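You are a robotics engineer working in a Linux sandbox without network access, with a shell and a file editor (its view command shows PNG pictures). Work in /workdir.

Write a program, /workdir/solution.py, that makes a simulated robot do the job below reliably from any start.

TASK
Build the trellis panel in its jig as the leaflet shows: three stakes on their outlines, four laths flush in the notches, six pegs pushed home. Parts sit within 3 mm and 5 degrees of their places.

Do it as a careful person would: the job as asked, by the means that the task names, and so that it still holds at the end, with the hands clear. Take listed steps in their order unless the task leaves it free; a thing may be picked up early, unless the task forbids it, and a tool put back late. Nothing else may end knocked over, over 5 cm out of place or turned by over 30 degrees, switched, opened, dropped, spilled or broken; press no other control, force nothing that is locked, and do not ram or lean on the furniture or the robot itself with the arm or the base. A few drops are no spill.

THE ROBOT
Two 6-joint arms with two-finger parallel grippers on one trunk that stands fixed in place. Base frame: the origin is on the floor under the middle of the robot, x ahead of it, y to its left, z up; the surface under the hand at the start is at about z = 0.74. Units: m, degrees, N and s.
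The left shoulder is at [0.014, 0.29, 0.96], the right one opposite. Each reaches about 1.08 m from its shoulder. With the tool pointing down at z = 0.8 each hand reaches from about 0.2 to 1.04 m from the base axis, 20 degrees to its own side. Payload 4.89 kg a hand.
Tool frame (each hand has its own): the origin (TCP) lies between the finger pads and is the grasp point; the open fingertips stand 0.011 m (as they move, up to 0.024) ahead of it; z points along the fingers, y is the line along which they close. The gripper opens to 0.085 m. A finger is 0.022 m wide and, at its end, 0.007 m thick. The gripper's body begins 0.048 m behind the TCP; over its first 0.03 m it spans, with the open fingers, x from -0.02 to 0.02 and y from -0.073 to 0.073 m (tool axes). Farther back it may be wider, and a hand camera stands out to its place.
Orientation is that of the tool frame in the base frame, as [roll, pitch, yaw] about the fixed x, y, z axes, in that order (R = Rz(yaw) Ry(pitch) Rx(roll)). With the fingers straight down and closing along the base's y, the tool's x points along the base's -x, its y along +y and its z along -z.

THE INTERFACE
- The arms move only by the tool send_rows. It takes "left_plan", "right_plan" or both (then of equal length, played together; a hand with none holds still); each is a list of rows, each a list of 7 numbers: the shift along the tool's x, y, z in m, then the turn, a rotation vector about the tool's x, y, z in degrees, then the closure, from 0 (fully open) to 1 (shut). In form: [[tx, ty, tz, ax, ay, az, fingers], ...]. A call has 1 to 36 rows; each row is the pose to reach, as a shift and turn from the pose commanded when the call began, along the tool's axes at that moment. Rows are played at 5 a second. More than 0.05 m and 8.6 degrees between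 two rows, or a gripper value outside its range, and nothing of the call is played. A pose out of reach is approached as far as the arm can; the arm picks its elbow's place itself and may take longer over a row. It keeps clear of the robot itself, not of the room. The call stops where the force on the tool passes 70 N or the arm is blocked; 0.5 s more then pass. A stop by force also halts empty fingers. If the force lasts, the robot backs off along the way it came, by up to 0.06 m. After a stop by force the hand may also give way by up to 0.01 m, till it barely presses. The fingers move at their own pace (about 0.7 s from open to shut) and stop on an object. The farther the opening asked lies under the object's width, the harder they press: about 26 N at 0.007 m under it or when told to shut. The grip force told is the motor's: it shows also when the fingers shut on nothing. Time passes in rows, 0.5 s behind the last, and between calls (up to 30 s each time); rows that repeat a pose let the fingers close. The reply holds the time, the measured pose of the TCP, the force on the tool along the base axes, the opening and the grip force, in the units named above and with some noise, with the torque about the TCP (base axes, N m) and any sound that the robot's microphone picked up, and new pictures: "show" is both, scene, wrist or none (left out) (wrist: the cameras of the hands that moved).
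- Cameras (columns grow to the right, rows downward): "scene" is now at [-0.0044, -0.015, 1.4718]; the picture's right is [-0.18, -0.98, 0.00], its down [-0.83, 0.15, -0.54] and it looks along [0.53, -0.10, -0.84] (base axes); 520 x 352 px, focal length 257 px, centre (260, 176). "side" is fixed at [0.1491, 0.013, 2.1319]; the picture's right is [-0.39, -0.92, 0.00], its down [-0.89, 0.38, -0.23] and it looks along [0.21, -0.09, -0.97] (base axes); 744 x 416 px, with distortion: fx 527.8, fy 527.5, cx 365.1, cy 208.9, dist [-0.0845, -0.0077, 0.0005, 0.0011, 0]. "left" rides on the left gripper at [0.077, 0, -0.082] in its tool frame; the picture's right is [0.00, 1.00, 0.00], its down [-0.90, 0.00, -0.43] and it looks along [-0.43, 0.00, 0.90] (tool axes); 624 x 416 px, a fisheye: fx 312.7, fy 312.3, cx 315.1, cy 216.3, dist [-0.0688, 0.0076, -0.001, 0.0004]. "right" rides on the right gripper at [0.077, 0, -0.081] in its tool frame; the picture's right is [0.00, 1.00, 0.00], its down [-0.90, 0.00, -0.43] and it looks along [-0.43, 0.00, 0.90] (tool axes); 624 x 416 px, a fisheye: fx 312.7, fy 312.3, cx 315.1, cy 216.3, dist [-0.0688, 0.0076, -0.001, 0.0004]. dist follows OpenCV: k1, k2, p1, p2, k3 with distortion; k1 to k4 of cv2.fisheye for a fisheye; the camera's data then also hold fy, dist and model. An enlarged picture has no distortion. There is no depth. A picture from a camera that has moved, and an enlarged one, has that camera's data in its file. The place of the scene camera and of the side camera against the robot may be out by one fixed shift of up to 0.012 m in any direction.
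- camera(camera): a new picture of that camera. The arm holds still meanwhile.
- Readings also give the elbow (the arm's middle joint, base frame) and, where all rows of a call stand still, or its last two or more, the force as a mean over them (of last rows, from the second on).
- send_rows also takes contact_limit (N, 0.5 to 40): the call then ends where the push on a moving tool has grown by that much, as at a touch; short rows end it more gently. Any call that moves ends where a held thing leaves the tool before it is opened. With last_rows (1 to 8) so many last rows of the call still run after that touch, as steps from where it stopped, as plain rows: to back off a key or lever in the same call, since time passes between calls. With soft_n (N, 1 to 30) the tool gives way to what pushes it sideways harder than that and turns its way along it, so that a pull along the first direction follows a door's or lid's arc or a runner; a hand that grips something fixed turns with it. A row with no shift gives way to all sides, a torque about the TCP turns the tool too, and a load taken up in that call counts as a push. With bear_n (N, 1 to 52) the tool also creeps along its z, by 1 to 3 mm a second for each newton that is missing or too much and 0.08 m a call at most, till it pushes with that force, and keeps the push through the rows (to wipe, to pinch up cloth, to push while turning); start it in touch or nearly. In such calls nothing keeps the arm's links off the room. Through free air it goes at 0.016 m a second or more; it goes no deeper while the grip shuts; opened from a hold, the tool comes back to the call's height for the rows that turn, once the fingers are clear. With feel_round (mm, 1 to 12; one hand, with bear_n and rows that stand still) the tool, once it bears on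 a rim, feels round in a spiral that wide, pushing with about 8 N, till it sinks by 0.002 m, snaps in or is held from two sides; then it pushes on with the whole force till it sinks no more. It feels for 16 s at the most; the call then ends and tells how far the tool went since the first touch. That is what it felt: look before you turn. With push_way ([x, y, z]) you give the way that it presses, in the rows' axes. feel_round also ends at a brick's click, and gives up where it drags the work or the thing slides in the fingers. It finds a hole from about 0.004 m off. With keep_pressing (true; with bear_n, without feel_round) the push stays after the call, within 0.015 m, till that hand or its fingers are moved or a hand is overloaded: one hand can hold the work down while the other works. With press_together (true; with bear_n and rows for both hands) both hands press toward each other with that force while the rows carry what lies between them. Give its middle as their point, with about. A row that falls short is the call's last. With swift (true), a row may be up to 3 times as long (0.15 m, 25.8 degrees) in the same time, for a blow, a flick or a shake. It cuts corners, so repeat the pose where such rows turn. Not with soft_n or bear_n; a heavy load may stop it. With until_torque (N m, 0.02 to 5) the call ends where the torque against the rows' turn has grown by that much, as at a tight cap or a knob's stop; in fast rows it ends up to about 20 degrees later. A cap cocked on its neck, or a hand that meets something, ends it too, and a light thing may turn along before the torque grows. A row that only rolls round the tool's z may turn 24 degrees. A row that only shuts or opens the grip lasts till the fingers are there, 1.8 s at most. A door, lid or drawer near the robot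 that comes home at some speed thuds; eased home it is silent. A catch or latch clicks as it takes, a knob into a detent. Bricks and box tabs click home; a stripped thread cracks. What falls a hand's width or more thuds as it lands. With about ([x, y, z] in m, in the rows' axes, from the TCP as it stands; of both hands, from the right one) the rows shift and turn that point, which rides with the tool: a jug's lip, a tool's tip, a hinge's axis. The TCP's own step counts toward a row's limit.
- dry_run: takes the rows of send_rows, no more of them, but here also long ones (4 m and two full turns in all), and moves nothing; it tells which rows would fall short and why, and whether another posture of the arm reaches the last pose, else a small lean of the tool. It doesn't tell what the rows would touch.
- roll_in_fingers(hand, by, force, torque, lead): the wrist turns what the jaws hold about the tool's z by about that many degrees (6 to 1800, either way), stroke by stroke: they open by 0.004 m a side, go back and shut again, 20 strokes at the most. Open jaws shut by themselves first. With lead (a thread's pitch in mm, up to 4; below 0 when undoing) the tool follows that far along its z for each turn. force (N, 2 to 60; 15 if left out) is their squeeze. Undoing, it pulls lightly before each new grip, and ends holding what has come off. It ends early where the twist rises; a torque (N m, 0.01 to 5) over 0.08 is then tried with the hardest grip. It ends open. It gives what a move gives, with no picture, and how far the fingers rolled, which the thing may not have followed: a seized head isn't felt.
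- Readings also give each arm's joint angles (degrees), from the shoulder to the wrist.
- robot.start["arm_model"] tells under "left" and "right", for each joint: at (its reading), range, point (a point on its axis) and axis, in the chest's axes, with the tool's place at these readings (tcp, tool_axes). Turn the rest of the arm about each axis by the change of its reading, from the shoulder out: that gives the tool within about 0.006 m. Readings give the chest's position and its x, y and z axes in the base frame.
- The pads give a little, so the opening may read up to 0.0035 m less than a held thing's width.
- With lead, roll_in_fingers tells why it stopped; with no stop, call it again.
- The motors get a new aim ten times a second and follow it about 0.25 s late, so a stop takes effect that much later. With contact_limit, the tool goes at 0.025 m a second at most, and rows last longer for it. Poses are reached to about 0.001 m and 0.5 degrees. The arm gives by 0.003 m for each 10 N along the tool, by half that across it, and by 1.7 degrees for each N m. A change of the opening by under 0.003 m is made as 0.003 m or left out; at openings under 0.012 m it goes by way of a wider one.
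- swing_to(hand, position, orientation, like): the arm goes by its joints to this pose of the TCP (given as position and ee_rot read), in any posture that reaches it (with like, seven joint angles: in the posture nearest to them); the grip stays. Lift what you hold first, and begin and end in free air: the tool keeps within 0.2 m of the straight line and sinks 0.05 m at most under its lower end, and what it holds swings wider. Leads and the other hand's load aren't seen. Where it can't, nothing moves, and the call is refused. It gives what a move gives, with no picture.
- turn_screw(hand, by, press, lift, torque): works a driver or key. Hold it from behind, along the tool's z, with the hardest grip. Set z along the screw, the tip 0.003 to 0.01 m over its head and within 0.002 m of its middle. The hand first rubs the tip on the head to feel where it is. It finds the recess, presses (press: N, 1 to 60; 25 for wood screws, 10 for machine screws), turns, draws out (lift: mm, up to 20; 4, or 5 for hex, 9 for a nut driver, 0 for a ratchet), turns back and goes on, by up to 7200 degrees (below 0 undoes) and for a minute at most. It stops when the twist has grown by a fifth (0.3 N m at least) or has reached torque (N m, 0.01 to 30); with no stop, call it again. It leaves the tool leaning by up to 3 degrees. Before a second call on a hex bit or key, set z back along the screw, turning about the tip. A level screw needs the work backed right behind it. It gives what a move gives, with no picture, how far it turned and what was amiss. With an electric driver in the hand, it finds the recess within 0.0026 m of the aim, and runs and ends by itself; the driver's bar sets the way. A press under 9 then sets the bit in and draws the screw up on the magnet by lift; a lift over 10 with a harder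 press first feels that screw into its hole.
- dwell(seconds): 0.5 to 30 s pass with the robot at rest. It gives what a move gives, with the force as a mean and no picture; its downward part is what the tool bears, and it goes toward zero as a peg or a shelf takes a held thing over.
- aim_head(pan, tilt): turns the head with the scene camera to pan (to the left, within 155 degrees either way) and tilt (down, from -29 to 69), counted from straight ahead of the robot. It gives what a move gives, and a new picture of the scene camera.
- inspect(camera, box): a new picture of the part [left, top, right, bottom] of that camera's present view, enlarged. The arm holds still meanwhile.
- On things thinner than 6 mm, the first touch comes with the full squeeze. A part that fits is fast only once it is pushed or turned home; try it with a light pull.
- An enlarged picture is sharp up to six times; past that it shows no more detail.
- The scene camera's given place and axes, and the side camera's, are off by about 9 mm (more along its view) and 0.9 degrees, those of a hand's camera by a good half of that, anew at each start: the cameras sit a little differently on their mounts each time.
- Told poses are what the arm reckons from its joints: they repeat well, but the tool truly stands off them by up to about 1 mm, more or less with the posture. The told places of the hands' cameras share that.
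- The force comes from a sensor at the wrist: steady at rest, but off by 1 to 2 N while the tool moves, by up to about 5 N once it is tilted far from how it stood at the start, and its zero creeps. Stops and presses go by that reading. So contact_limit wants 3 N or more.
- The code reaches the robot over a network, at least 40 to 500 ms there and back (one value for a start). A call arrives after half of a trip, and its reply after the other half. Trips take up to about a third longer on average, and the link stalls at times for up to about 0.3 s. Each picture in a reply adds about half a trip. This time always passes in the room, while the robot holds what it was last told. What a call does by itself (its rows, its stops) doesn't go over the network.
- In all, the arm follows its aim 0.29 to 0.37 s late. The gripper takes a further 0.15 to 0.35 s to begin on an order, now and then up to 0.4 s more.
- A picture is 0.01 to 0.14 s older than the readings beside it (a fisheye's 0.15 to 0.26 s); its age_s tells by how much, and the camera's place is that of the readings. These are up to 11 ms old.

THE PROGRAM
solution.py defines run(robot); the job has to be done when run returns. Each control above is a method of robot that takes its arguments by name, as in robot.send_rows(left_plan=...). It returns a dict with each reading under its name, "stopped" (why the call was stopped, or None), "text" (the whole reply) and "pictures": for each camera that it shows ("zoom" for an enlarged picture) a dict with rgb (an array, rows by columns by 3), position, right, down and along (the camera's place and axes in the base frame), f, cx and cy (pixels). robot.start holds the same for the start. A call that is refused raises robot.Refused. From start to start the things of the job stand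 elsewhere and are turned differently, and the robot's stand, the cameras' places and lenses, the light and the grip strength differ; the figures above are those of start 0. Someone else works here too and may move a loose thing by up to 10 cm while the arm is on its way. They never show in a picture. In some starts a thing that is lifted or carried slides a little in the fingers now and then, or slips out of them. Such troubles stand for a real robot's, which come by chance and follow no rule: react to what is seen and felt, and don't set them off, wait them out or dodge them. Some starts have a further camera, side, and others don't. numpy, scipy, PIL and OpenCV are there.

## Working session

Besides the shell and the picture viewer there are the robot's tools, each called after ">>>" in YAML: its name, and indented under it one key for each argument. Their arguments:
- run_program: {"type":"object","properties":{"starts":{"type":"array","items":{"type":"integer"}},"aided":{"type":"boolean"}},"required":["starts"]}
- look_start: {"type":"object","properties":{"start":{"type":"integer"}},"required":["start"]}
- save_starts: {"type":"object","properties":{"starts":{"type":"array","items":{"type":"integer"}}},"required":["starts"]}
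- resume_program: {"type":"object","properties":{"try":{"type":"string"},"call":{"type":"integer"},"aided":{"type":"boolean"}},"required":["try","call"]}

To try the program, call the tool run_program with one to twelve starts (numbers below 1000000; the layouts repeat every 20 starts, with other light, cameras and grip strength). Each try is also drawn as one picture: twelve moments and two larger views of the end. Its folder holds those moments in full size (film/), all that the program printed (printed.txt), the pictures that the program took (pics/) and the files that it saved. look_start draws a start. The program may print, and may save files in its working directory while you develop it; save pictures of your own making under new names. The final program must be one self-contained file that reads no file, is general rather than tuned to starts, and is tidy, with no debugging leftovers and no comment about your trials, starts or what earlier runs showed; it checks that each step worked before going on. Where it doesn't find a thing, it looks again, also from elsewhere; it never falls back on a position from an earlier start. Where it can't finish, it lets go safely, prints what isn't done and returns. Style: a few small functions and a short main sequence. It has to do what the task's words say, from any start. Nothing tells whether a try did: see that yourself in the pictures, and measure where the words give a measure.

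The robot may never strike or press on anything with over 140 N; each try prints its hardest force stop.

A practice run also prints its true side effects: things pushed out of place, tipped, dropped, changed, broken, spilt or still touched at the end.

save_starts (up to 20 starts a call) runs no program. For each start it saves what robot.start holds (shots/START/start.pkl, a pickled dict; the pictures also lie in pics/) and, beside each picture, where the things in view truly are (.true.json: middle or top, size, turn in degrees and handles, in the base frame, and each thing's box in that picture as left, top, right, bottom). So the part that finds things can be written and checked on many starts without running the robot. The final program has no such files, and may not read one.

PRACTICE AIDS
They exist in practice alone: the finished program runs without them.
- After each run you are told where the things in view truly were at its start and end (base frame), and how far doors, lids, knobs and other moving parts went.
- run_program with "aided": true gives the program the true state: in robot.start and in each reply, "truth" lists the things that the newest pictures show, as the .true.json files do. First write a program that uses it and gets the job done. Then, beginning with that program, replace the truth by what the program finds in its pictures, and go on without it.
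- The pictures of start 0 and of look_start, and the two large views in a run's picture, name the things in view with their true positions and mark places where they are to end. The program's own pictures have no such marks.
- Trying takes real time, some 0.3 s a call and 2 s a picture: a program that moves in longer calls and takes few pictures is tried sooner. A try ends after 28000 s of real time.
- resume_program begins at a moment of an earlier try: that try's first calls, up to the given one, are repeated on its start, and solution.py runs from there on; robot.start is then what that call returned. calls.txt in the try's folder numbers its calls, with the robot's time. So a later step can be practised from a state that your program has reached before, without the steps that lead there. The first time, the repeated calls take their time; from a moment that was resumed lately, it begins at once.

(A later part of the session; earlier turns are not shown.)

```bash
cd /workdir && cat src/d_hand.py src/e_cell.py
```

```text
# ---------------------------------------------------------------- the arms

@functools.lru_cache(maxsize=64)
def hand_points(opening):
    """Points on the hand's fingers, body, camera and wrist."""
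    boxes = [lattice(xs, (-0.025, 0.025), (0.075, 0.135)).reshape(-1, 3) for xs in ((-0.105, -0.06), (0.03, 0.058))]
    edges = [np.linspace(start, end, int(norm(end - start) / 0.004) + 2)
             for solid in finger_solids(opening) + boxes for start, end in itertools.combinations(solid, 2)]
    return np.vstack([*edges, *(circle(0.045, z) for z in (0.08, 0.12, 0.16, 0.2, 0.25, 0.3))])


def aimed(point, distance, yaw=0.0, pitch=0.0, roll=0.0):
    """The hand's pose from which its camera sees a point from that far, a little above the picture's middle."""
    return pose(*point, yaw, pitch, roll) @ pose(0.077 - 0.2 * distance, 0, 0.98 * distance - 0.082)


class Hand:
    """One arm with its gripper and camera. Its pose is the measured one, its aim the commanded one."""

    def __init__(self, robot, name):
        self.robot, self.name = robot, name
        self.read(robot.start)
        self.closure = 0.0
        self.shoulder = np.add(robot.start["chest position"], robot.start["arm_model"][name]["point"][0])
        self.home = pose(0.42, np.copysign(0.62, self.shoulder[1]), TABLE + 0.34)
        self.mount = inv(self.pose) @ told_place(robot.start["pictures"][name])
        self.mat_colour = np.full(3, 90.0)
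        self.jig = None

    def read(self, reply):
        roll, pitch, yaw = reply[self.name + "_ee_rot"]
        self.pose = self.aim = pose(*reply[self.name + "_position"], yaw, pitch, roll) @ TOOL_AXES
        self.opening, self.reply = reply[self.name + "_width"], reply

    def bearing(self, place):
        """The heading of the arm's upright plane for a pose of the hand."""
        x, y, _ = apply(place, (0, 0, 0.242)) - self.shoulder
        skew = np.arcsin(0.134 / max(np.hypot(x, y), 0.134))
        return np.degrees(np.arctan2(y, x) + np.copysign(skew, self.shoulder[1]))

    def margin(self, place):
        """Roughly how far a pose lies within the arm's reach, with the forearm off the trunk and the bench."""
        bearing = self.bearing(place)
        outward, normal = pose(yaw=bearing)[:3, :2].T
        link = unit(np.cross(normal, place[:3, 2]))
        wrist = apply(place, (0, 0, 0.242)) - 0.1 * link
        stretch = np.hypot((wrist - self.shoulder) @ outward, wrist[2] - self.shoulder[2])
        twist = np.degrees(np.arctan2(link @ place[:3, 1], link @ place[:3, 0]))
        across = -bearing * np.sign(self.shoulder[1])
        return min(0.8 - stretch, 3 * (stretch - 0.16), (160 - abs(twist)) / 200, (53 - across) / 200,
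                   wrist[2] - TABLE - 0.11)

    def path(self, start, goal, step):
        """Poses along a straight line; the wrist turns the way that its stops allow."""
        turns = [self.bearing(end) + wrap(heading(end) - self.bearing(end)) for end in (start, goal)]
        leans = [pose(yaw=-turn)[:3, :3] @ end[:3, :3] for turn, end in zip(turns, (start, goal))]
        lean = Rotation.from_matrix(leans[0].T @ leans[1]).as_rotvec()
        shift = goal[:3, 3] - start[:3, 3]
        count = int(max(norm(shift) / step, (abs(turns[1] - turns[0]) + np.degrees(norm(lean))) / 7)) + 1
        return [pose(*start[:3, 3] + share * shift, turns[0] + share * (turns[1] - turns[0]))
                @ frame(leans[0], 0) @ nudge(np.r_[0, 0, 0, share * lean])
                for share in np.arange(1, count + 1) / count]

    def play(self, poses, **options):
        """Goes through the poses. Only a move that feels for contact may be stopped."""
        for first in range(0, len(poses), 24):
            batch = (self.path(self.pose, poses[first], 0.045) + poses[first + 1:first + 24])[:36]
            rows = [[*map(float, np.concatenate(offset(self.aim @ TOOL_AXES, place @ TOOL_AXES))), self.closure]
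                    for place in batch]
            try:
                self.read(self.robot.send_rows(**{self.name + "_plan": rows}, **options))
            except self.robot.Refused as refusal:
                raise Failed(f"the {self.name} arm refused a move: {refusal}") from refusal
            if "contact_limit" in options:
                if self.reply["stopped"]:
                    return
                self.aim = batch[-1]
            elif self.reply["stopped"]:
                raise Failed(self.reply["stopped"].split(";")[0])

    def move(self, goal, step=0.04, rest=0, **options):
        self.play(self.path(self.pose, goal, step) + [goal] * rest, **options)

    def settle(self, goal):
        """Goes to the goal and takes out what error is left."""
        for _ in range(4):
            self.move(goal, 0.02, rest=2)
            shift, turn = map(norm, offset(self.pose, goal))
            if shift < 0.00025 and turn < 0.16:
                break
        if shift > 0.003 or turn > 2:
            raise Failed(f"the {self.name} hand doesn't get to its place")

    def feel(self, goal, limit=4.0, beyond=0.0, step=0.0015):
        """Creeps down to the goal, or beyond it, till it touches something; gives its height over the goal."""
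        self.move(pose(z=-beyond) @ goal, step, contact_limit=limit)
        return self.pose[2, 3] - goal[2, 3]

    def rise(self, height, step=0.01):
        self.move(pose(z=height) @ self.pose, step)

    def set_fingers(self, opening):
        closure = float(np.clip(1 - opening / WIDE, 0, 1))
        if closure != self.closure:
            self.closure = closure
            self.play([self.aim] * 3)

    def holds(self):
        return self.reply[self.name + "_grasp_force"] > 6 and self.opening > 0.004

    def check_grip(self, part):
        if not self.holds():
            raise Failed(f"the {self.name} hand doesn't hold the {part.name}")

    def look(self):
        self.play([self.aim] * 2, show="wrist")
        return View(self.reply["pictures"][self.name], self.pose, self.opening, self.mount, self.mat_colour)


# ---------------------------------------------------------------- the workplace

SIGHTS = ((0, 0.27, 0, 15, 0), (0, 0.2, 0, -22, 0), (0.08, 0.17, -30, 0, 15), (0.04, 0.19, -80, -20, 0),
          (0, 0.2, -90, 10, 0), (-0.08, 0.17, 30, 0, -15), (-0.04, 0.19, 80, -20, 0), (0, 0.2, 90, 25, 0))
NO_LOAD = np.empty((0, 3))
Find = namedtuple("Find", "part place views sure")
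Built = namedtuple("Built", "part seat view_before")


class Cell:
    """The two hands, what stands in their way, and the parts that are built in so far."""

    def __init__(self, robot):
        self.hands = [Hand(robot, "left"), Hand(robot, "right")]
        self.active, self.leaflet = None, pose(x=2)
        self.middle = self.last_seen = np.array([0.5, 0, TABLE])
        self.built, self.failed_grips, self.vain_searches = [], [], 0
        self.overview = self.as_built = None

    @property
    def jig(self):
        return self.hands[0].jig

    def nearest_hand(self, point):
        return self.hands[int(point[1] < 0)]

    def other(self, hand):
        return self.hands[hand is self.hands[0]]

    def trespass(self, place, points):
        """How deep these points at a pose get into the space of the leaflet, the wall or what stands in the corners."""
        back, aside, up = apply(inv(self.leaflet) @ place, points).T
        x, y, _ = (apply(place, points) - self.middle).T
        zones = ([0.23 - abs(aside), 0.28 - up, back + 0.005 - 0.364 * up],
                 [x - 0.41], [x - 0.22, abs(y) - 0.62, 0.15 - up])
        return max(0, *(np.min(zone, 0).max() for zone in zones))

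    def allows(self, hand, place, points):
        return hand.margin(place) > 0 and not self.trespass(place, points)

    def near(self, hand, *places):
        """The first of these poses that is allowed, or else the nearest allowed one at the same height."""
        points = hand_points(WIDE)
        ways = unit((apply(places[0], (0, 0, 0.242)) - hand.shoulder) * (1, 1, 0)), np.array([1, 0, 0])
        shifts = sorted(np.arange(-0.5, 0.3, 0.01), key=abs)
        options = (pose(*shift * way) @ place for shift in shifts for place in places for way in ways)
        return next((option for option in options if self.allows(hand, option, points)), hand.home)

    def travel(self, hand, goal, load=NO_LOAD):
        """Takes the hand up, round the leaflet and down to the goal, with the other hand out of its way."""
        if self.active not in (None, hand):
            self.park()
        self.active = hand
        points = np.vstack([hand_points(hand.opening), load])

        def lifted(place):
            return pose(z=max(TABLE + (0.055 if len(load) else 0.07) - apply(place, points)[:, 2].min(), 0)) @ place

        def detour(place, gap, rise):
            back = min(-gap - offset(self.leaflet, place)[0][0], 0) * self.leaflet[:3, 0]
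            return pose(*back + (0, 0, rise)) @ place

        def faults(route):
            return max(self.trespass(place, points) for place in route) // 0.002, min(map(hand.margin, route)) < -0.01

        start, end = lifted(hand.pose), lifted(goal)
        stops = [[start, end]] + [[start, detour(start, *way), detour(end, *way), end]
                                  for way in ((0.1, 0), (0.2, 0), (0.3, 0), (0, 0.06))]
        routes = [[lifted(place) for leg in zip(via, via[1:]) for place in hand.path(*leg, 0.04)] for via in stops]
        if start[2, 3] > hand.pose[2, 3] + 0.002:
            hand.move(start, 0.02)
        hand.play(min(routes, key=faults))
        if end[2, 3] > goal[2, 3] + 0.001:
            hand.move(goal, 0.02)

    def park(self):
        if self.active:
            self.travel(self.active, self.active.home)
        self.active = None

    def look_from(self, hand, *places):
        self.travel(hand, self.near(hand, *places))
        hand.set_fingers(WIDE)
        return hand.look()

    def look_down(self, point, distance=0.38, yaw=0):
        return self.look_from(self.nearest_hand(point), aimed(point, distance, yaw, 10))

    def get_bearings(self):
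        """Finds the jig and the leaflet, and calibrates both hands' cameras on the jig."""
        for hand in self.hands:
            hand.move(self.near(hand, pose(*hand.pose[:2, 3], TABLE + 0.36)))
            self.travel(hand, hand.home)
        for hand in self.hands:
            if not any(self.find_jig(hand, y) for y in (0, -0.2, 0.2)):
                raise Failed(f"the {hand.name} hand's camera can't make out the jig")

    def find_jig(self, hand, y):
        view = self.look_from(hand, aimed((0.62, y, TABLE), 0.48, 0, 10))
        jig, match = spot_jig(view)
        if match < 0.6:
            return False
        hand.mat_colour, self.middle = mat_colour(view, jig), np.r_[jig[:2, 3], TABLE + PLATE]
        behind = self.look_from(hand, aimed(self.middle + (0.16, 0.04, 0), 0.48, 0, -8))
        self.leaflet = spot_leaflet(behind, jig)
        views = [self.look_from(hand, aimed(self.middle + (-0.02, aside, 0), *sight)) for aside, *sight in SIGHTS]
        mount, jig, quality = calibrate(views, hand.mount)
        if quality > 0.62:
            behind.camera = behind.hand_pose @ mount
            hand.mount, hand.jig, self.leaflet = mount, jig, spot_leaflet(behind, jig)
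        note("calibrated", hand.name, jig[:3, 3] * 1000, heading(jig), quality, self.leaflet[:3, 3], heading(self.leaflet))
        return quality > 0.62

    def on_jig(self, points):
        return np.all(abs(apply(inv(self.jig), points)[..., :2]) < (0.2, 0.08), -1)

    def reaches_jig(self, part, place):
        return self.on_jig(apply(place, part.corners)).any()

    def on_bench(self, place):
        return np.all(abs(place[:2, 3] - self.middle[:2]) < (0.33, 0.62)) and self.trespass(place, [(0, 0, 0)]) < 0.025

    def off_jig(self, view, points):
        """Whether the view's rays through these points pass beside the panel."""
        return ~self.on_jig(points) & ~self.on_jig(points + 0.05 * (view.camera[:3, 3] - points))

    def loose(self, view, points):
        """Where the overview may show a loose part: off the jig, or where it changed since the last part went in."""
        colour = view.sample(view.warmth, points) - self.as_built.sample(self.as_built.warmth, points)
        light = view.sample(view.brightness, points) - self.as_built.sample(self.as_built.brightness, points)
        return np.max([self.off_jig(view, points), ramp(abs(colour), 0.1, 0.2), ramp(abs(light), 0.5, 0.7)], 0)

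    def survey(self):
        self.overview = self.look_down(self.jig[:3, 3])
        self.as_built = self.as_built or self.overview

    def record(self, part, seat):
        self.built.append(Built(part, seat, self.as_built))
        self.as_built, self.failed_grips, self.vain_searches = None, [], 0

    def forget(self, built):
        self.built = [other for other in self.built if other is not built]
        self.as_built = built.view_before

    def is_built(self, part, place):
        return any(kind is part and same_spot(part, self.jig @ seat, place) for kind, seat, _ in self.built)

    def sightings(self, part):
        """Rough poses of loose parts with their scores, from the jig outward; after a vain search, from other sides."""
        yield from sorted(part.spot(self.overview, self.loose),
                          key=lambda spot: norm((spot[0] - self.jig)[:2, 3]) - self.reaches_jig(part, spot[0]))
        yaw, distance = ((0, 0.38), (50, 0.3), (-50, 0.3))[self.vain_searches % 3]
        lookouts = self.jig[:3, 3] + lattice((-0.18, 0.06), (-0.36, 0, 0.36), [-PLATE]).reshape(-1, 3)
        for point in sorted(lookouts, key=lambda point: norm(point - self.last_seen)):
            spots = part.spot(self.look_down(point, distance, yaw), (lambda view, points: 1) if yaw else self.off_jig)
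            yield from sorted(spots, key=lambda spot: -spot[1])

    def finds(self, part):
        """The loose parts of a kind, examined one by one. Doubtful sightings are examined if nothing else is found."""
        seen, doubtful, found = [], [], False

        def candidates():
            for rough, score in self.sightings(part):
                if score > 0.84 or (self.reaches_jig(part, rough) and not self.vain_searches):
                    yield rough
                else:
                    doubtful.append((rough, score))
            limit = len(seen) + 12
            doubtful.sort(key=lambda spot: -spot[1])
            yield from (rough for rough, _ in doubtful if not found and len(seen) < limit)

        for rough in candidates():
            known = any(same_spot(part, other, rough) for other in seen) or self.is_built(part, rough)
            if not known and self.on_bench(rough):
                find = self.examine(part, rough)
                seen.append(find.place if find else rough)
                if find:
                    found |= find.sure
                    yield find

    def examine(self, part, rough):
        """Looks at a spot from three sides; gives the loose part that is there, if any."""
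        point = rough[:3, 3]
        views = [self.look_from(self.nearest_hand(point), *(aimed(point, part.viewing_distance, yaw, pitch)
                                                            for pitch in (-22, 0, 20))) for yaw in (70, 0, -70)]
        kind, place, match = recognise(part, views, rough)
        note("examined", part.name, rough[:3, 3] * 1000, place[:3, 3] * 1000, heading(place), place[2, :3], kind.roll, match)
        corners = apply(place, kind.corners)
        buried = np.mean(corners[:, 2] < self.known_floor(corners) - 0.003) > 0.1
        least = 0.6 if buried else 0.3 if self.vain_searches else 0.42
        return Find(kind, place, views, match > 0.5) if match > least and not self.is_built(part, place) else None

    def intruder(self, part, seat):
        """A peg that lies on the jig, or stands where the part or the fingers beside it are to go."""
        def in_the_way(place, doubt):
            gap = abs(offset(self.jig @ seat, place)[0]) - part.extent - doubt
            return self.on_jig(place[:3, 3]) or np.all(gap[:2] < (0.022, 0.026))

        spots = PEG.spot(self.overview, self.loose)
        finds = (self.examine(PEG, rough) for rough, _ in spots if in_the_way(rough, 0.008))
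        return next((find for find in finds if find and in_the_way(find.place, 0)), None)

    def known_floor(self, points):
        """The height of the bench, the jig or the panel under these points."""
        local = apply(inv(self.jig), points)
        height = jig_height(local)
        for part, seat, _ in self.built:
            under = np.all(abs(apply(inv(seat), local)[:, :2]) < part.extent[:2], -1)
            height[under] = np.maximum(height[under], seat[2, 3] + part.extent[2])
        return TABLE + PLATE + height

    def floor(self, views, points):
        """How high things may stand under these points; beside the jig, only mat that is seen counts as bare."""
        bare = np.any([view.sample(view.mat, points * (1, 1, 0) + (0, 0, TABLE)) > 0.5 for view in views], 0)
        height = self.known_floor(points)
        return np.where((height > TABLE + 0.001) | bare, height, TABLE + 0.028)


def same_spot(part, place, other):
    shift = pose(yaw=-heading(place))[:2, :2] @ (other - place)[:2, 3]
    return np.all(abs(shift) < part.extent[:2] + 0.003)
```

```bash
cd /workdir && cat src/f_plan.py src/g_job.py src/dev.py
```

```text
# ---------------------------------------------------------------- planning a move

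Plan = namedtuple("Plan", "cost find hand grip opening target")
NO_PLAN = Plan(np.inf, *[None] * 5)
CLEAN, BEARABLE = 6, 30


def blocked(cell, views, place, points):
    """The area, in squares of 4 mm, where the hand's points may meet something; endless where they surely do."""
    points = apply(pose(z=0.002) @ place, points)
    points = points[points[:, 2] < TABLE + 0.045]
    if np.any(points[:, 2] < cell.known_floor(points)):
        return np.inf
    return len(np.unique(points[points[:, 2] < cell.floor(views, points), :2] // 0.004, axis=0))


def strain(hand, place):
    """The cost of a pose that is turned, leans or lies near the end of the arm's reach."""
    return 0.004 * abs(heading(place)) + 1 - place[2, 2] + np.interp(hand.margin(place), (0, 0.012, 0.07), (4, 0.9, 0))


def pick_options(cell, find):
    """The ways to take a part, the cheapest first. Grips like one that has failed there cost more."""
    part, place, views, _ = find
    tried = [grip for spot, grip in cell.failed_grips if same_spot(part, place, spot)]
    options = []
    for grip, cost in part.grips(place):
        for other in tried:
            cost += 12 if norm(offset(other, grip)[0]) < 0.012 and abs(other[:3, 1] @ grip[:3, 1]) > 0.9 else 4
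        width = 2 * abs(apply(inv(grip) @ place, part.corners)[:, 1]).max()
        for opening, tightness in ((round(width + 0.012, 3), 0), (round(width + 0.005, 3), 1)):
            points = hand_points(opening)
            total = cost + tightness + blocked(cell, views, grip, points)
            options += [Plan(total + strain(hand, grip), find, hand, grip, opening, None)
                        for hand in cell.hands if total < BEARABLE and cell.allows(hand, grip, points)]
    return sorted(options, key=lambda option: option.cost)


def plan_move(cell, find, targets, target_views=()):
    """The cheapest way to take a part to one of the poses that targets gives for a hand.

    A peg may be let go of when it is half way into its hole.
    """
    points, best = hand_points(find.part.width + 0.008), NO_PLAN
    short = pose(z=0.007 if find.part is PEG and not target_views else 0)
    for option in pick_options(cell, find):
        for target in targets(option.hand) if option.cost < best.cost else ():
            goal = target @ inv(find.place) @ option.grip
            cost = option.cost + strain(option.hand, goal) if goal[2, 2] > 0.8 else np.inf
            if cost < best.cost and cell.allows(option.hand, goal, points):
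                if not blocked(cell, target_views, short @ goal, points):
                    best = option._replace(cost=cost, target=target)
    return best


def plan_turn(cell, find):
    """The cheapest way to hold up a stick that lies on a wrong face, for the other hand to turn and put back."""
    part, place, views, _ = find
    points, plans = hand_points(0.032), [NO_PLAN]
    for option in pick_options(cell, find) if place[2, 3] < TABLE + 0.01 and part.roll % 90 == 0 else ():
        side, landing = np.sign(option.hand.shoulder[1]), option.grip @ pose(-2 * part.hold)
        meeting = pose(cell.jig[0, 3] - 0.15, 0, TABLE + 0.08, roll=-45 * side) @ pose(z=0.019)
        shown = meeting @ inv(option.grip) @ place
        top = (shown @ pose(roll=part.roll))[:3, 2]
        if top @ (0, -side, 1) > -0.5 and cell.allows(cell.other(option.hand), landing, points):
            plans.append(option._replace(cost=option.cost + 2 * blocked(cell, views, landing, points), target=shown))
    return min(plans, key=lambda plan: plan.cost)


def plan_onward(cell, find, seat):
    """The cheapest way to take a part to its seat, or to turn it if it has to be turned first."""
    if find.part.roll:
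        return plan_turn(cell, find)
    return plan_move(cell, find, lambda hand: [hand.jig @ seat @ pose(yaw=yaw) for yaw in find.part.turns])


def plan_aside(cell, find, seat=None):
    """The cheapest way to put a part on bare mat in front of the jig, so that it can go on to its seat from there."""
    part, front = find.part, np.array([cell.jig[0, 3] - 0.17, 0, TABLE])
    views = [cell.look_down(front - (0.04, 0, 0), 0.36)]
    attitude = np.eye(4) if find.place[2, 2] > 0.7 else frame(find.place[:3, :3], 0)
    attitude[2, 3] = 0.0005 - apply(attitude, part.corners)[:, 2].min()
    room = lattice(*[np.arange(-half, half, 0.008) for half in part.extent + 0.022]).reshape(-1, 3)

    def suits(target):
        free = cell.floor(views, apply(target, room)).max() < TABLE + 0.001
        there = find._replace(place=target, views=views)
        return free and (seat is None or part.roll % 90 or plan_onward(cell, there, seat).cost < CLEAN / 2)

    for back, aside in itertools.product((0, -0.05, 0.025, -0.025, -0.1, -0.15), (0, -0.07, 0.07, -0.14, 0.14)):
        targets = list(filter(suits, (pose(*front + (back, aside, 0), yaw) @ attitude for yaw in range(0, 360, 30))))
        plan = plan_move(cell, find, lambda hand: targets, views) if targets else NO_PLAN
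        if plan is not NO_PLAN:
            return plan
    return NO_PLAN


def choose(cell, part, seat):
    """The loose part to go on with: one that has fallen on the jig or can go straight in, else the freest."""
    finds, loose = [], sum(kind is part for kind, _ in STEPS) - sum(built.part is part for built in cell.built)
    for find in cell.finds(part):
        if find.sure and (cell.reaches_jig(part, find.place) or plan_onward(cell, find, seat).cost < CLEAN):
            return find
        finds.append(find)
        if sum(find.sure for find in finds) == loose:
            break
    if not finds:
        cell.vain_searches += 1
        raise Failed(f"no loose {part.name} was found")
    return min(finds, key=lambda find: (not find.sure, (pick_options(cell, find) + [NO_PLAN])[0].cost))


# ---------------------------------------------------------------- handling a part

AIM_SHIFTS = ((0, 0), (0, 0), (0.0012, 0), (-0.0012, 0), (0, 0.0012), (0, -0.0012))


def pick(cell, plan):
    """Takes the part after a last look; gives its pose in the hand."""
    hand, (part, place, views, sure) = plan.hand, plan.find
    cell.travel(hand, pose(z=0.05) @ plan.grip)
    hand.set_fingers(plan.opening)
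    view = hand.look()
    match = fit(part, [view], place, (0.002, 0.002, 0.002, 2, 2, 2), (6, 3, 2))[2].mean()
    note("hover", match)
    if match < (0.5 if sure else 0.3):
        raise Failed(f"the {part.name} is no longer where it was")
    refined = fit(part, [view, *views], place, (0.002, 0.002, 0.0005, 0.1, 0.1, 1), (4, 2))[0]
    grip = refined @ inv(place) @ plan.grip
    hand.settle(pose(z=0.02) @ grip)
    if hand.feel(grip, step=0.003) > 0.004:
        raise Failed(f"the {hand.name} hand meets something above the {part.name}")
    held = inv(hand.pose) @ refined
    hand.set_fingers(0)
    note("grip", (grip[2, 3] - hand.pose[2, 3]) * 1000, hand.opening, hand.reply[hand.name + "_grasp_force"])
    hand.check_grip(part)
    hand.rise(0.02, 0.007)
    return held


def bring(cell, plan, held, height):
    plan.hand.check_grip(plan.find.part)
    cell.travel(plan.hand, pose(z=height) @ plan.target @ inv(held), apply(held, plan.find.part.corners))


def put_down(cell, plan, held):
    bring(cell, plan, held, 0.02)
    plan.hand.feel(plan.target @ inv(held), 3, 0.002)
    plan.hand.check_grip(plan.find.part)


def line_up(hand, part, held, target):
    """Sees how the part lies in the fingers and where a peg's hole is; gives both poses.

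    One picture tells little about distance, so the least movement that explains it is taken.
    Only the edges that run across a stick show that it hasn't slid along its length.
    """
    view, play = hand.look(), part.play_in_hand
    hand.check_grip(part)
    fits = [best_fit(part, [view], [hand.pose @ pose(x, 0, z) @ held], play, whole=False)
            for x in (0, -0.005, 0.005) for z in (0, -0.004)]
    place, match = max(fits, key=lambda found: found[1] - 0.1 * norm(offset(hand.pose @ held, found[0])[0] / play[:3]))
    _, points, hits = fit(part, [view], place, play, (2,))
    across = hits[abs(points[:, 1]) < 0.006]
    note("in hand", offset(hand.pose @ held, place)[0] * 1000, offset(hand.pose @ held, place)[1], match, across.sum(), len(across))
    if match < 0.5 or across.sum() < 0.45 * len(across):
        raise Failed(f"the {part.name} has shifted in the fingers")
    if part is PEG:
        hole, _, hits = fit(HOLE, [view], target, (0.003, 0.003, 0.0001, 0.1, 0.1, 0.1), (6, 3, 2))
        note("hole", (hole - target)[:3, 3] * 1000, hits.mean())
        target = hole if hits.mean() > 0.6 else target
    return inv(hand.pose) @ place, target


def insert(cell, plan, held):
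    """Lowers the held part into its seat, as far as the fingers stay off the panel.

    A stick that catches is rubbed round; a part that misses is aimed anew.
    """
    hand, part = plan.hand, plan.find.part
    for shift in AIM_SHIFTS:
        bring(cell, plan, held, 0.035)
        held, target = line_up(hand, part, held, plan.target)
        goal = pose(*shift) @ target @ inv(held)
        hand.settle(pose(z=0.018) @ goal)
        fingers = apply(goal, hand_points(hand.opening))
        room = np.min(fingers[:, 2] - cell.known_floor(fingers))
        height = hand.feel(goal, 6, np.clip(room, 0.005 - part.depth, 0.001))
        note("lowered", offset(goal, hand.pose)[0] * 1000)
        if part is not PEG and height > 0.002:
            hand.play([pose(*step) @ hand.pose for step in circle(0.001, count=8)] * 2 + [hand.pose] * 3, bear_n=12)
            height = hand.pose[2, 3] - goal[2, 3]
            note("rubbed", offset(goal, hand.pose)[0] * 1000)
        hand.check_grip(part)
        if height < part.depth - 0.004:
            return
        hand.rise(0.015)
    raise Failed(f"the {part.name} doesn't go into its place")


def hand_over(cell, plan, held):
    """Passes the stick to the other hand, which grips its next pair of faces and puts it back where it lay."""
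    giver, taker, part = plan.hand, cell.other(plan.hand), plan.find.part
    bring(cell, plan, held, 0)
    giver.settle(plan.target @ inv(held))
    giver.check_grip(part)
    _, y, z = apply(held, (0, 0, part.extent[2] / 2 - 0.004))
    quarter = pose(-2 * part.hold, y, z, roll=np.copysign(90, giver.shoulder[1])) @ pose(z=0.019)
    grip = taker.jig @ inv(giver.jig) @ giver.pose @ quarter
    try:
        taker.set_fingers(0.045)
        taker.move(grip @ pose(z=0.07))
        taker.settle(grip @ pose(z=0.03))
        taker.move(grip, 0.003, contact_limit=4)
        taker.set_fingers(0)
        note("taken over", offset(grip, taker.pose)[0] * 1000, taker.opening, taker.reply[taker.name + "_ft_force"])
    finally:
        cell.active = taker if taker.holds() else giver
        free = cell.other(cell.active)
        free.set_fingers(0.045)
        free.move(free.pose @ pose(z=0.07), 0.02)
        free.move(free.home)
    held = pose(2 * part.hold) @ held if cell.active is taker else held
    put_down(cell, plan._replace(hand=cell.active, target=plan.find.place), held)


def carry(cell, plan, finish):
    """Takes a part, finishes with it as given and lets go. If that fails, the part is put back where it lay."""
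    held = None
    try:
        held = pick(cell, plan)
        finish(cell, plan, held)
    except Failed:
        cell.failed_grips.append((plan.find.place, plan.grip))
        if held is not None and plan.hand.holds():
            put_down(cell, plan._replace(target=plan.find.place), held)
        raise
    finally:
        cell.last_seen, hand = plan.find.place[:3, 3], cell.active
        hand.set_fingers(min(hand.opening + 0.008, plan.opening))
        hand.rise(0.04)


def poise(cell, spot, views=()):
    """Brings shut fingertips over the point that spot gives for a hand; gives the hand and its pose at a touch.

    Where the hand can't stand upright, it leans and touches with an edge of the fingertips.
    """
    points, hands = hand_points(0), sorted(cell.hands, key=lambda hand: hand is not cell.active)
    stances = [pose(yaw=yaw) @ pose(x, y)
               for y, x, yaw in itertools.product((0, 0.004, -0.004), (0, 0.008, -0.008), (0, 90, -90))]
    stances += [pose(pitch=-20 * side) @ pose(side * half, 0, 0, yaw)
                for side in (1, -1) for half, yaw in ((0.011, 0), (0.007, 90), (0.007, -90))]
    options = [(hand, pose(*spot(hand)) @ stance @ pose(z=fingertip(0))) for stance in stances for hand in hands]
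    costs = [blocked(cell, views, goal, points) + 300 * (1 - goal[2, 2]) if cell.allows(hand, goal, points) else np.inf
             for hand, goal in options]
    if min(costs) == np.inf:
        raise Failed("neither hand gets at the part")
    hand, goal = options[np.argmin(costs)]
    cell.travel(hand, pose(z=0.03) @ goal)
    hand.set_fingers(0)
    hand.settle(pose(z=0.015) @ goal)
    return hand, goal


def press_home(cell, part, seat):
    """Presses on the part's top, and checks by the fingertips' height that the part is there and fully down."""
    for along in part.press_points:
        hand, goal = poise(cell, lambda hand: apply(hand.jig @ seat, (along, 0, part.extent[2])))
        for push in (8, 20, 40):
            height = hand.feel(goal, push, 0.004 + 0.0003 * push)
            note("pressed", push, height * 1000, hand.reply[hand.name + "_ft_force"][2])
            if height < 0.0015:
                break
        hand.rise(0.025)
        if not -0.004 < height < 0.002:
            raise Failed(f"the {part.name}'s top is {1000 * height:+.0f} mm from its place")


def drag(cell, find):
    """Draws a part that can't be gripped where it lies, under the shut fingertips, to where there is more room."""
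    part, place, views, _ = find
    body, fingers = apply(place, part.corners), hand_points(part.width + 0.012)
    fingers = apply(min(part.grips(place), key=lambda grip: grip[1])[0], fingers[fingers[:, 2] < 0])
    room = np.vstack([body + step for step in circle(0.012, count=8)])
    spot = np.r_[apply(place, (part.hold, 0, 0))[:2], body[:, 2].max()]
    hand, goal = poise(cell, lambda hand: spot, views)

    def crowding(move):
        halfway = (body + apply(move, body)) / 2
        ground = sum(cell.floor(views, points).mean() for points in (halfway, apply(move, room), apply(move, fingers)))
        return ground + (not cell.allows(hand, move @ goal, hand_points(0)))

    shifts = np.vstack([circle(radius, count=12) for radius in (0.005, 0.012, 0.025)])
    move = min((pose(*spot + shift, yaw) @ pose(*-spot) for yaw in part.twists for shift in shifts), key=crowding)
    note("drag", (apply(move, spot) - spot) * 1000, heading(move))
    if hand.feel(goal, 4, 0.004) < 0.004:
        hand.move(move @ hand.pose, 0.003, bear_n=6)
    hand.rise(0.025)
    cell.failed_grips.clear()


# ---------------------------------------------------------------- the job

def work_toward(cell, part, seat):
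    """Seats a part, or else makes the one move that has to come first. Gives whether the part is home."""
    cell.survey()
    intruder = part is not PEG and cell.intruder(part, seat)
    find = intruder or choose(cell, part, seat)
    onward = find.sure and not intruder
    direct = plan_onward(cell, find, seat) if onward else NO_PLAN
    aside = NO_PLAN if direct.cost < CLEAN else plan_aside(cell, find, seat if onward else None)
    note("plans", *[f"{k}:{p.cost:.1f},{p.hand.name},{heading(p.grip):.0f},{p.grip[2, 2]:.2f},{p.opening}" for k, p in (("direct", direct), ("aside", aside)) if p.hand])
    if min(direct.cost, aside.cost) >= BEARABLE:
        drag(cell, find)
    elif direct.cost >= min(aside.cost + CLEAN, BEARABLE):
        carry(cell, aside, put_down)
        cell.last_seen = aside.target[:3, 3]
    elif find.part.roll:
        carry(cell, direct, hand_over)
    else:
        carry(cell, direct, insert)
        press_home(cell, part, seat)
        return True
    return False


def build_in(cell, part, seat):
    for _ in range(12):
        try:
            if work_toward(cell, part, seat):
                return cell.record(part, seat)
        except Failed as trouble:
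            print(f"{part.name}: {trouble}")
            note("FAILED", trouble)
            if cell.vain_searches > 2:
                break
    raise Failed(f"a {part.name} could not be built in")


def come_out(cell):
    """The long laths and pegs that neither look nor feel as if they were still in place."""
    cell.survey()
    aslant = cell.look_from(cell.active, *(aimed(cell.jig[:3, 3], 0.33, 0, 0, roll) for roll in (25, -25)))
    for built in [built for built in cell.built if built.part in (LONG_LATH, PEG)]:
        if not all(built.part.shows_at(view, cell.jig @ built.seat) for view in (cell.overview, aslant)):
            try:
                note("doubt", built.part.name)
                press_home(cell, built.part, built.seat)
            except Failed as trouble:
                print(f"{built.part.name}: {trouble}")
                yield built


def make_good(cell):
    """Checks the finished panel, and builds in anew what has come out."""
    for _ in range(4):
        built = next(come_out(cell), None)
        if built is None:
            return
        cell.forget(built)
        build_in(cell, built.part, built.seat)
    raise Failed("parts keep coming out")


def run(robot):
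    cell = Cell(robot)
    try:
        cell.get_bearings()
        for part, seat in STEPS:
            build_in(cell, part, seat)
        make_good(cell)
        print("The panel is built.")
    except Failed as trouble:
        missing = [part.name for part, seat in STEPS if not any(seat is built.seat for built in cell.built)]
        print(f"Stopped, as {trouble}. Not in place: {', '.join(missing)}.")
    with contextlib.suppress(Failed):
        cell.park()


import pickle as _pk, time as _tm
np.set_printoptions(precision=2, suppress=True, linewidth=170)
class _Rec:
    def __init__(s, robot):
        s.robot = robot; s.start = robot.start; s.Refused = robot.Refused; s.log = []; s.add('start', {}, robot.start)
    def add(s, n, kw, r):
        q = dict(r); q['pictures'] = {c: {k: (cv2.imencode('.png', v)[1] if k == 'rgb' else v) for k, v in p.items()} for c, p in r.get('pictures', {}).items()}
        s.log.append((n, kw, q))
    def __getattr__(s, n):
        def f(**kw):
            r = getattr(s.robot, n)(**kw); s.add(n, kw, r)
            if r.get('stopped') and 'as much as was asked' not in r['stopped']: note('!!stop', r['stopped'][:150])
            if 'sound' in r['text'] or 'heard' in r['text']: note('!!sound', [l for l in r['text'].split('\n') if 'sound' in l or 'heard' in l])
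            return r
        return f
_NOTES = open('notes.txt', 'w')
def note(*a):
    print(len(REC.log) - 1, *[round(float(x), 3) if isinstance(x, (float, np.floating)) else x[:50] if isinstance(x, str) and 'as was asked' in x else x for x in a], file=_NOTES, flush=True)
_run = run
_init = Cell.__init__
def _keep(s, robot):
    global CELL
    CELL = s; _init(s, robot)
Cell.__init__ = _keep
def run(robot):
    global REC
    REC = rec = _Rec(robot)
    try: _run(rec)
    finally:
        _pk.dump(rec.log, open('log.pkl', 'wb'))
        _pk.dump({h.name: (h.mount, h.jig, h.mat_colour) for h in CELL.hands} | {'leaflet': CELL.leaflet}, open('cal.pkl', 'wb'))
        note('end', rec.log[-1][2].get('clock'))
```

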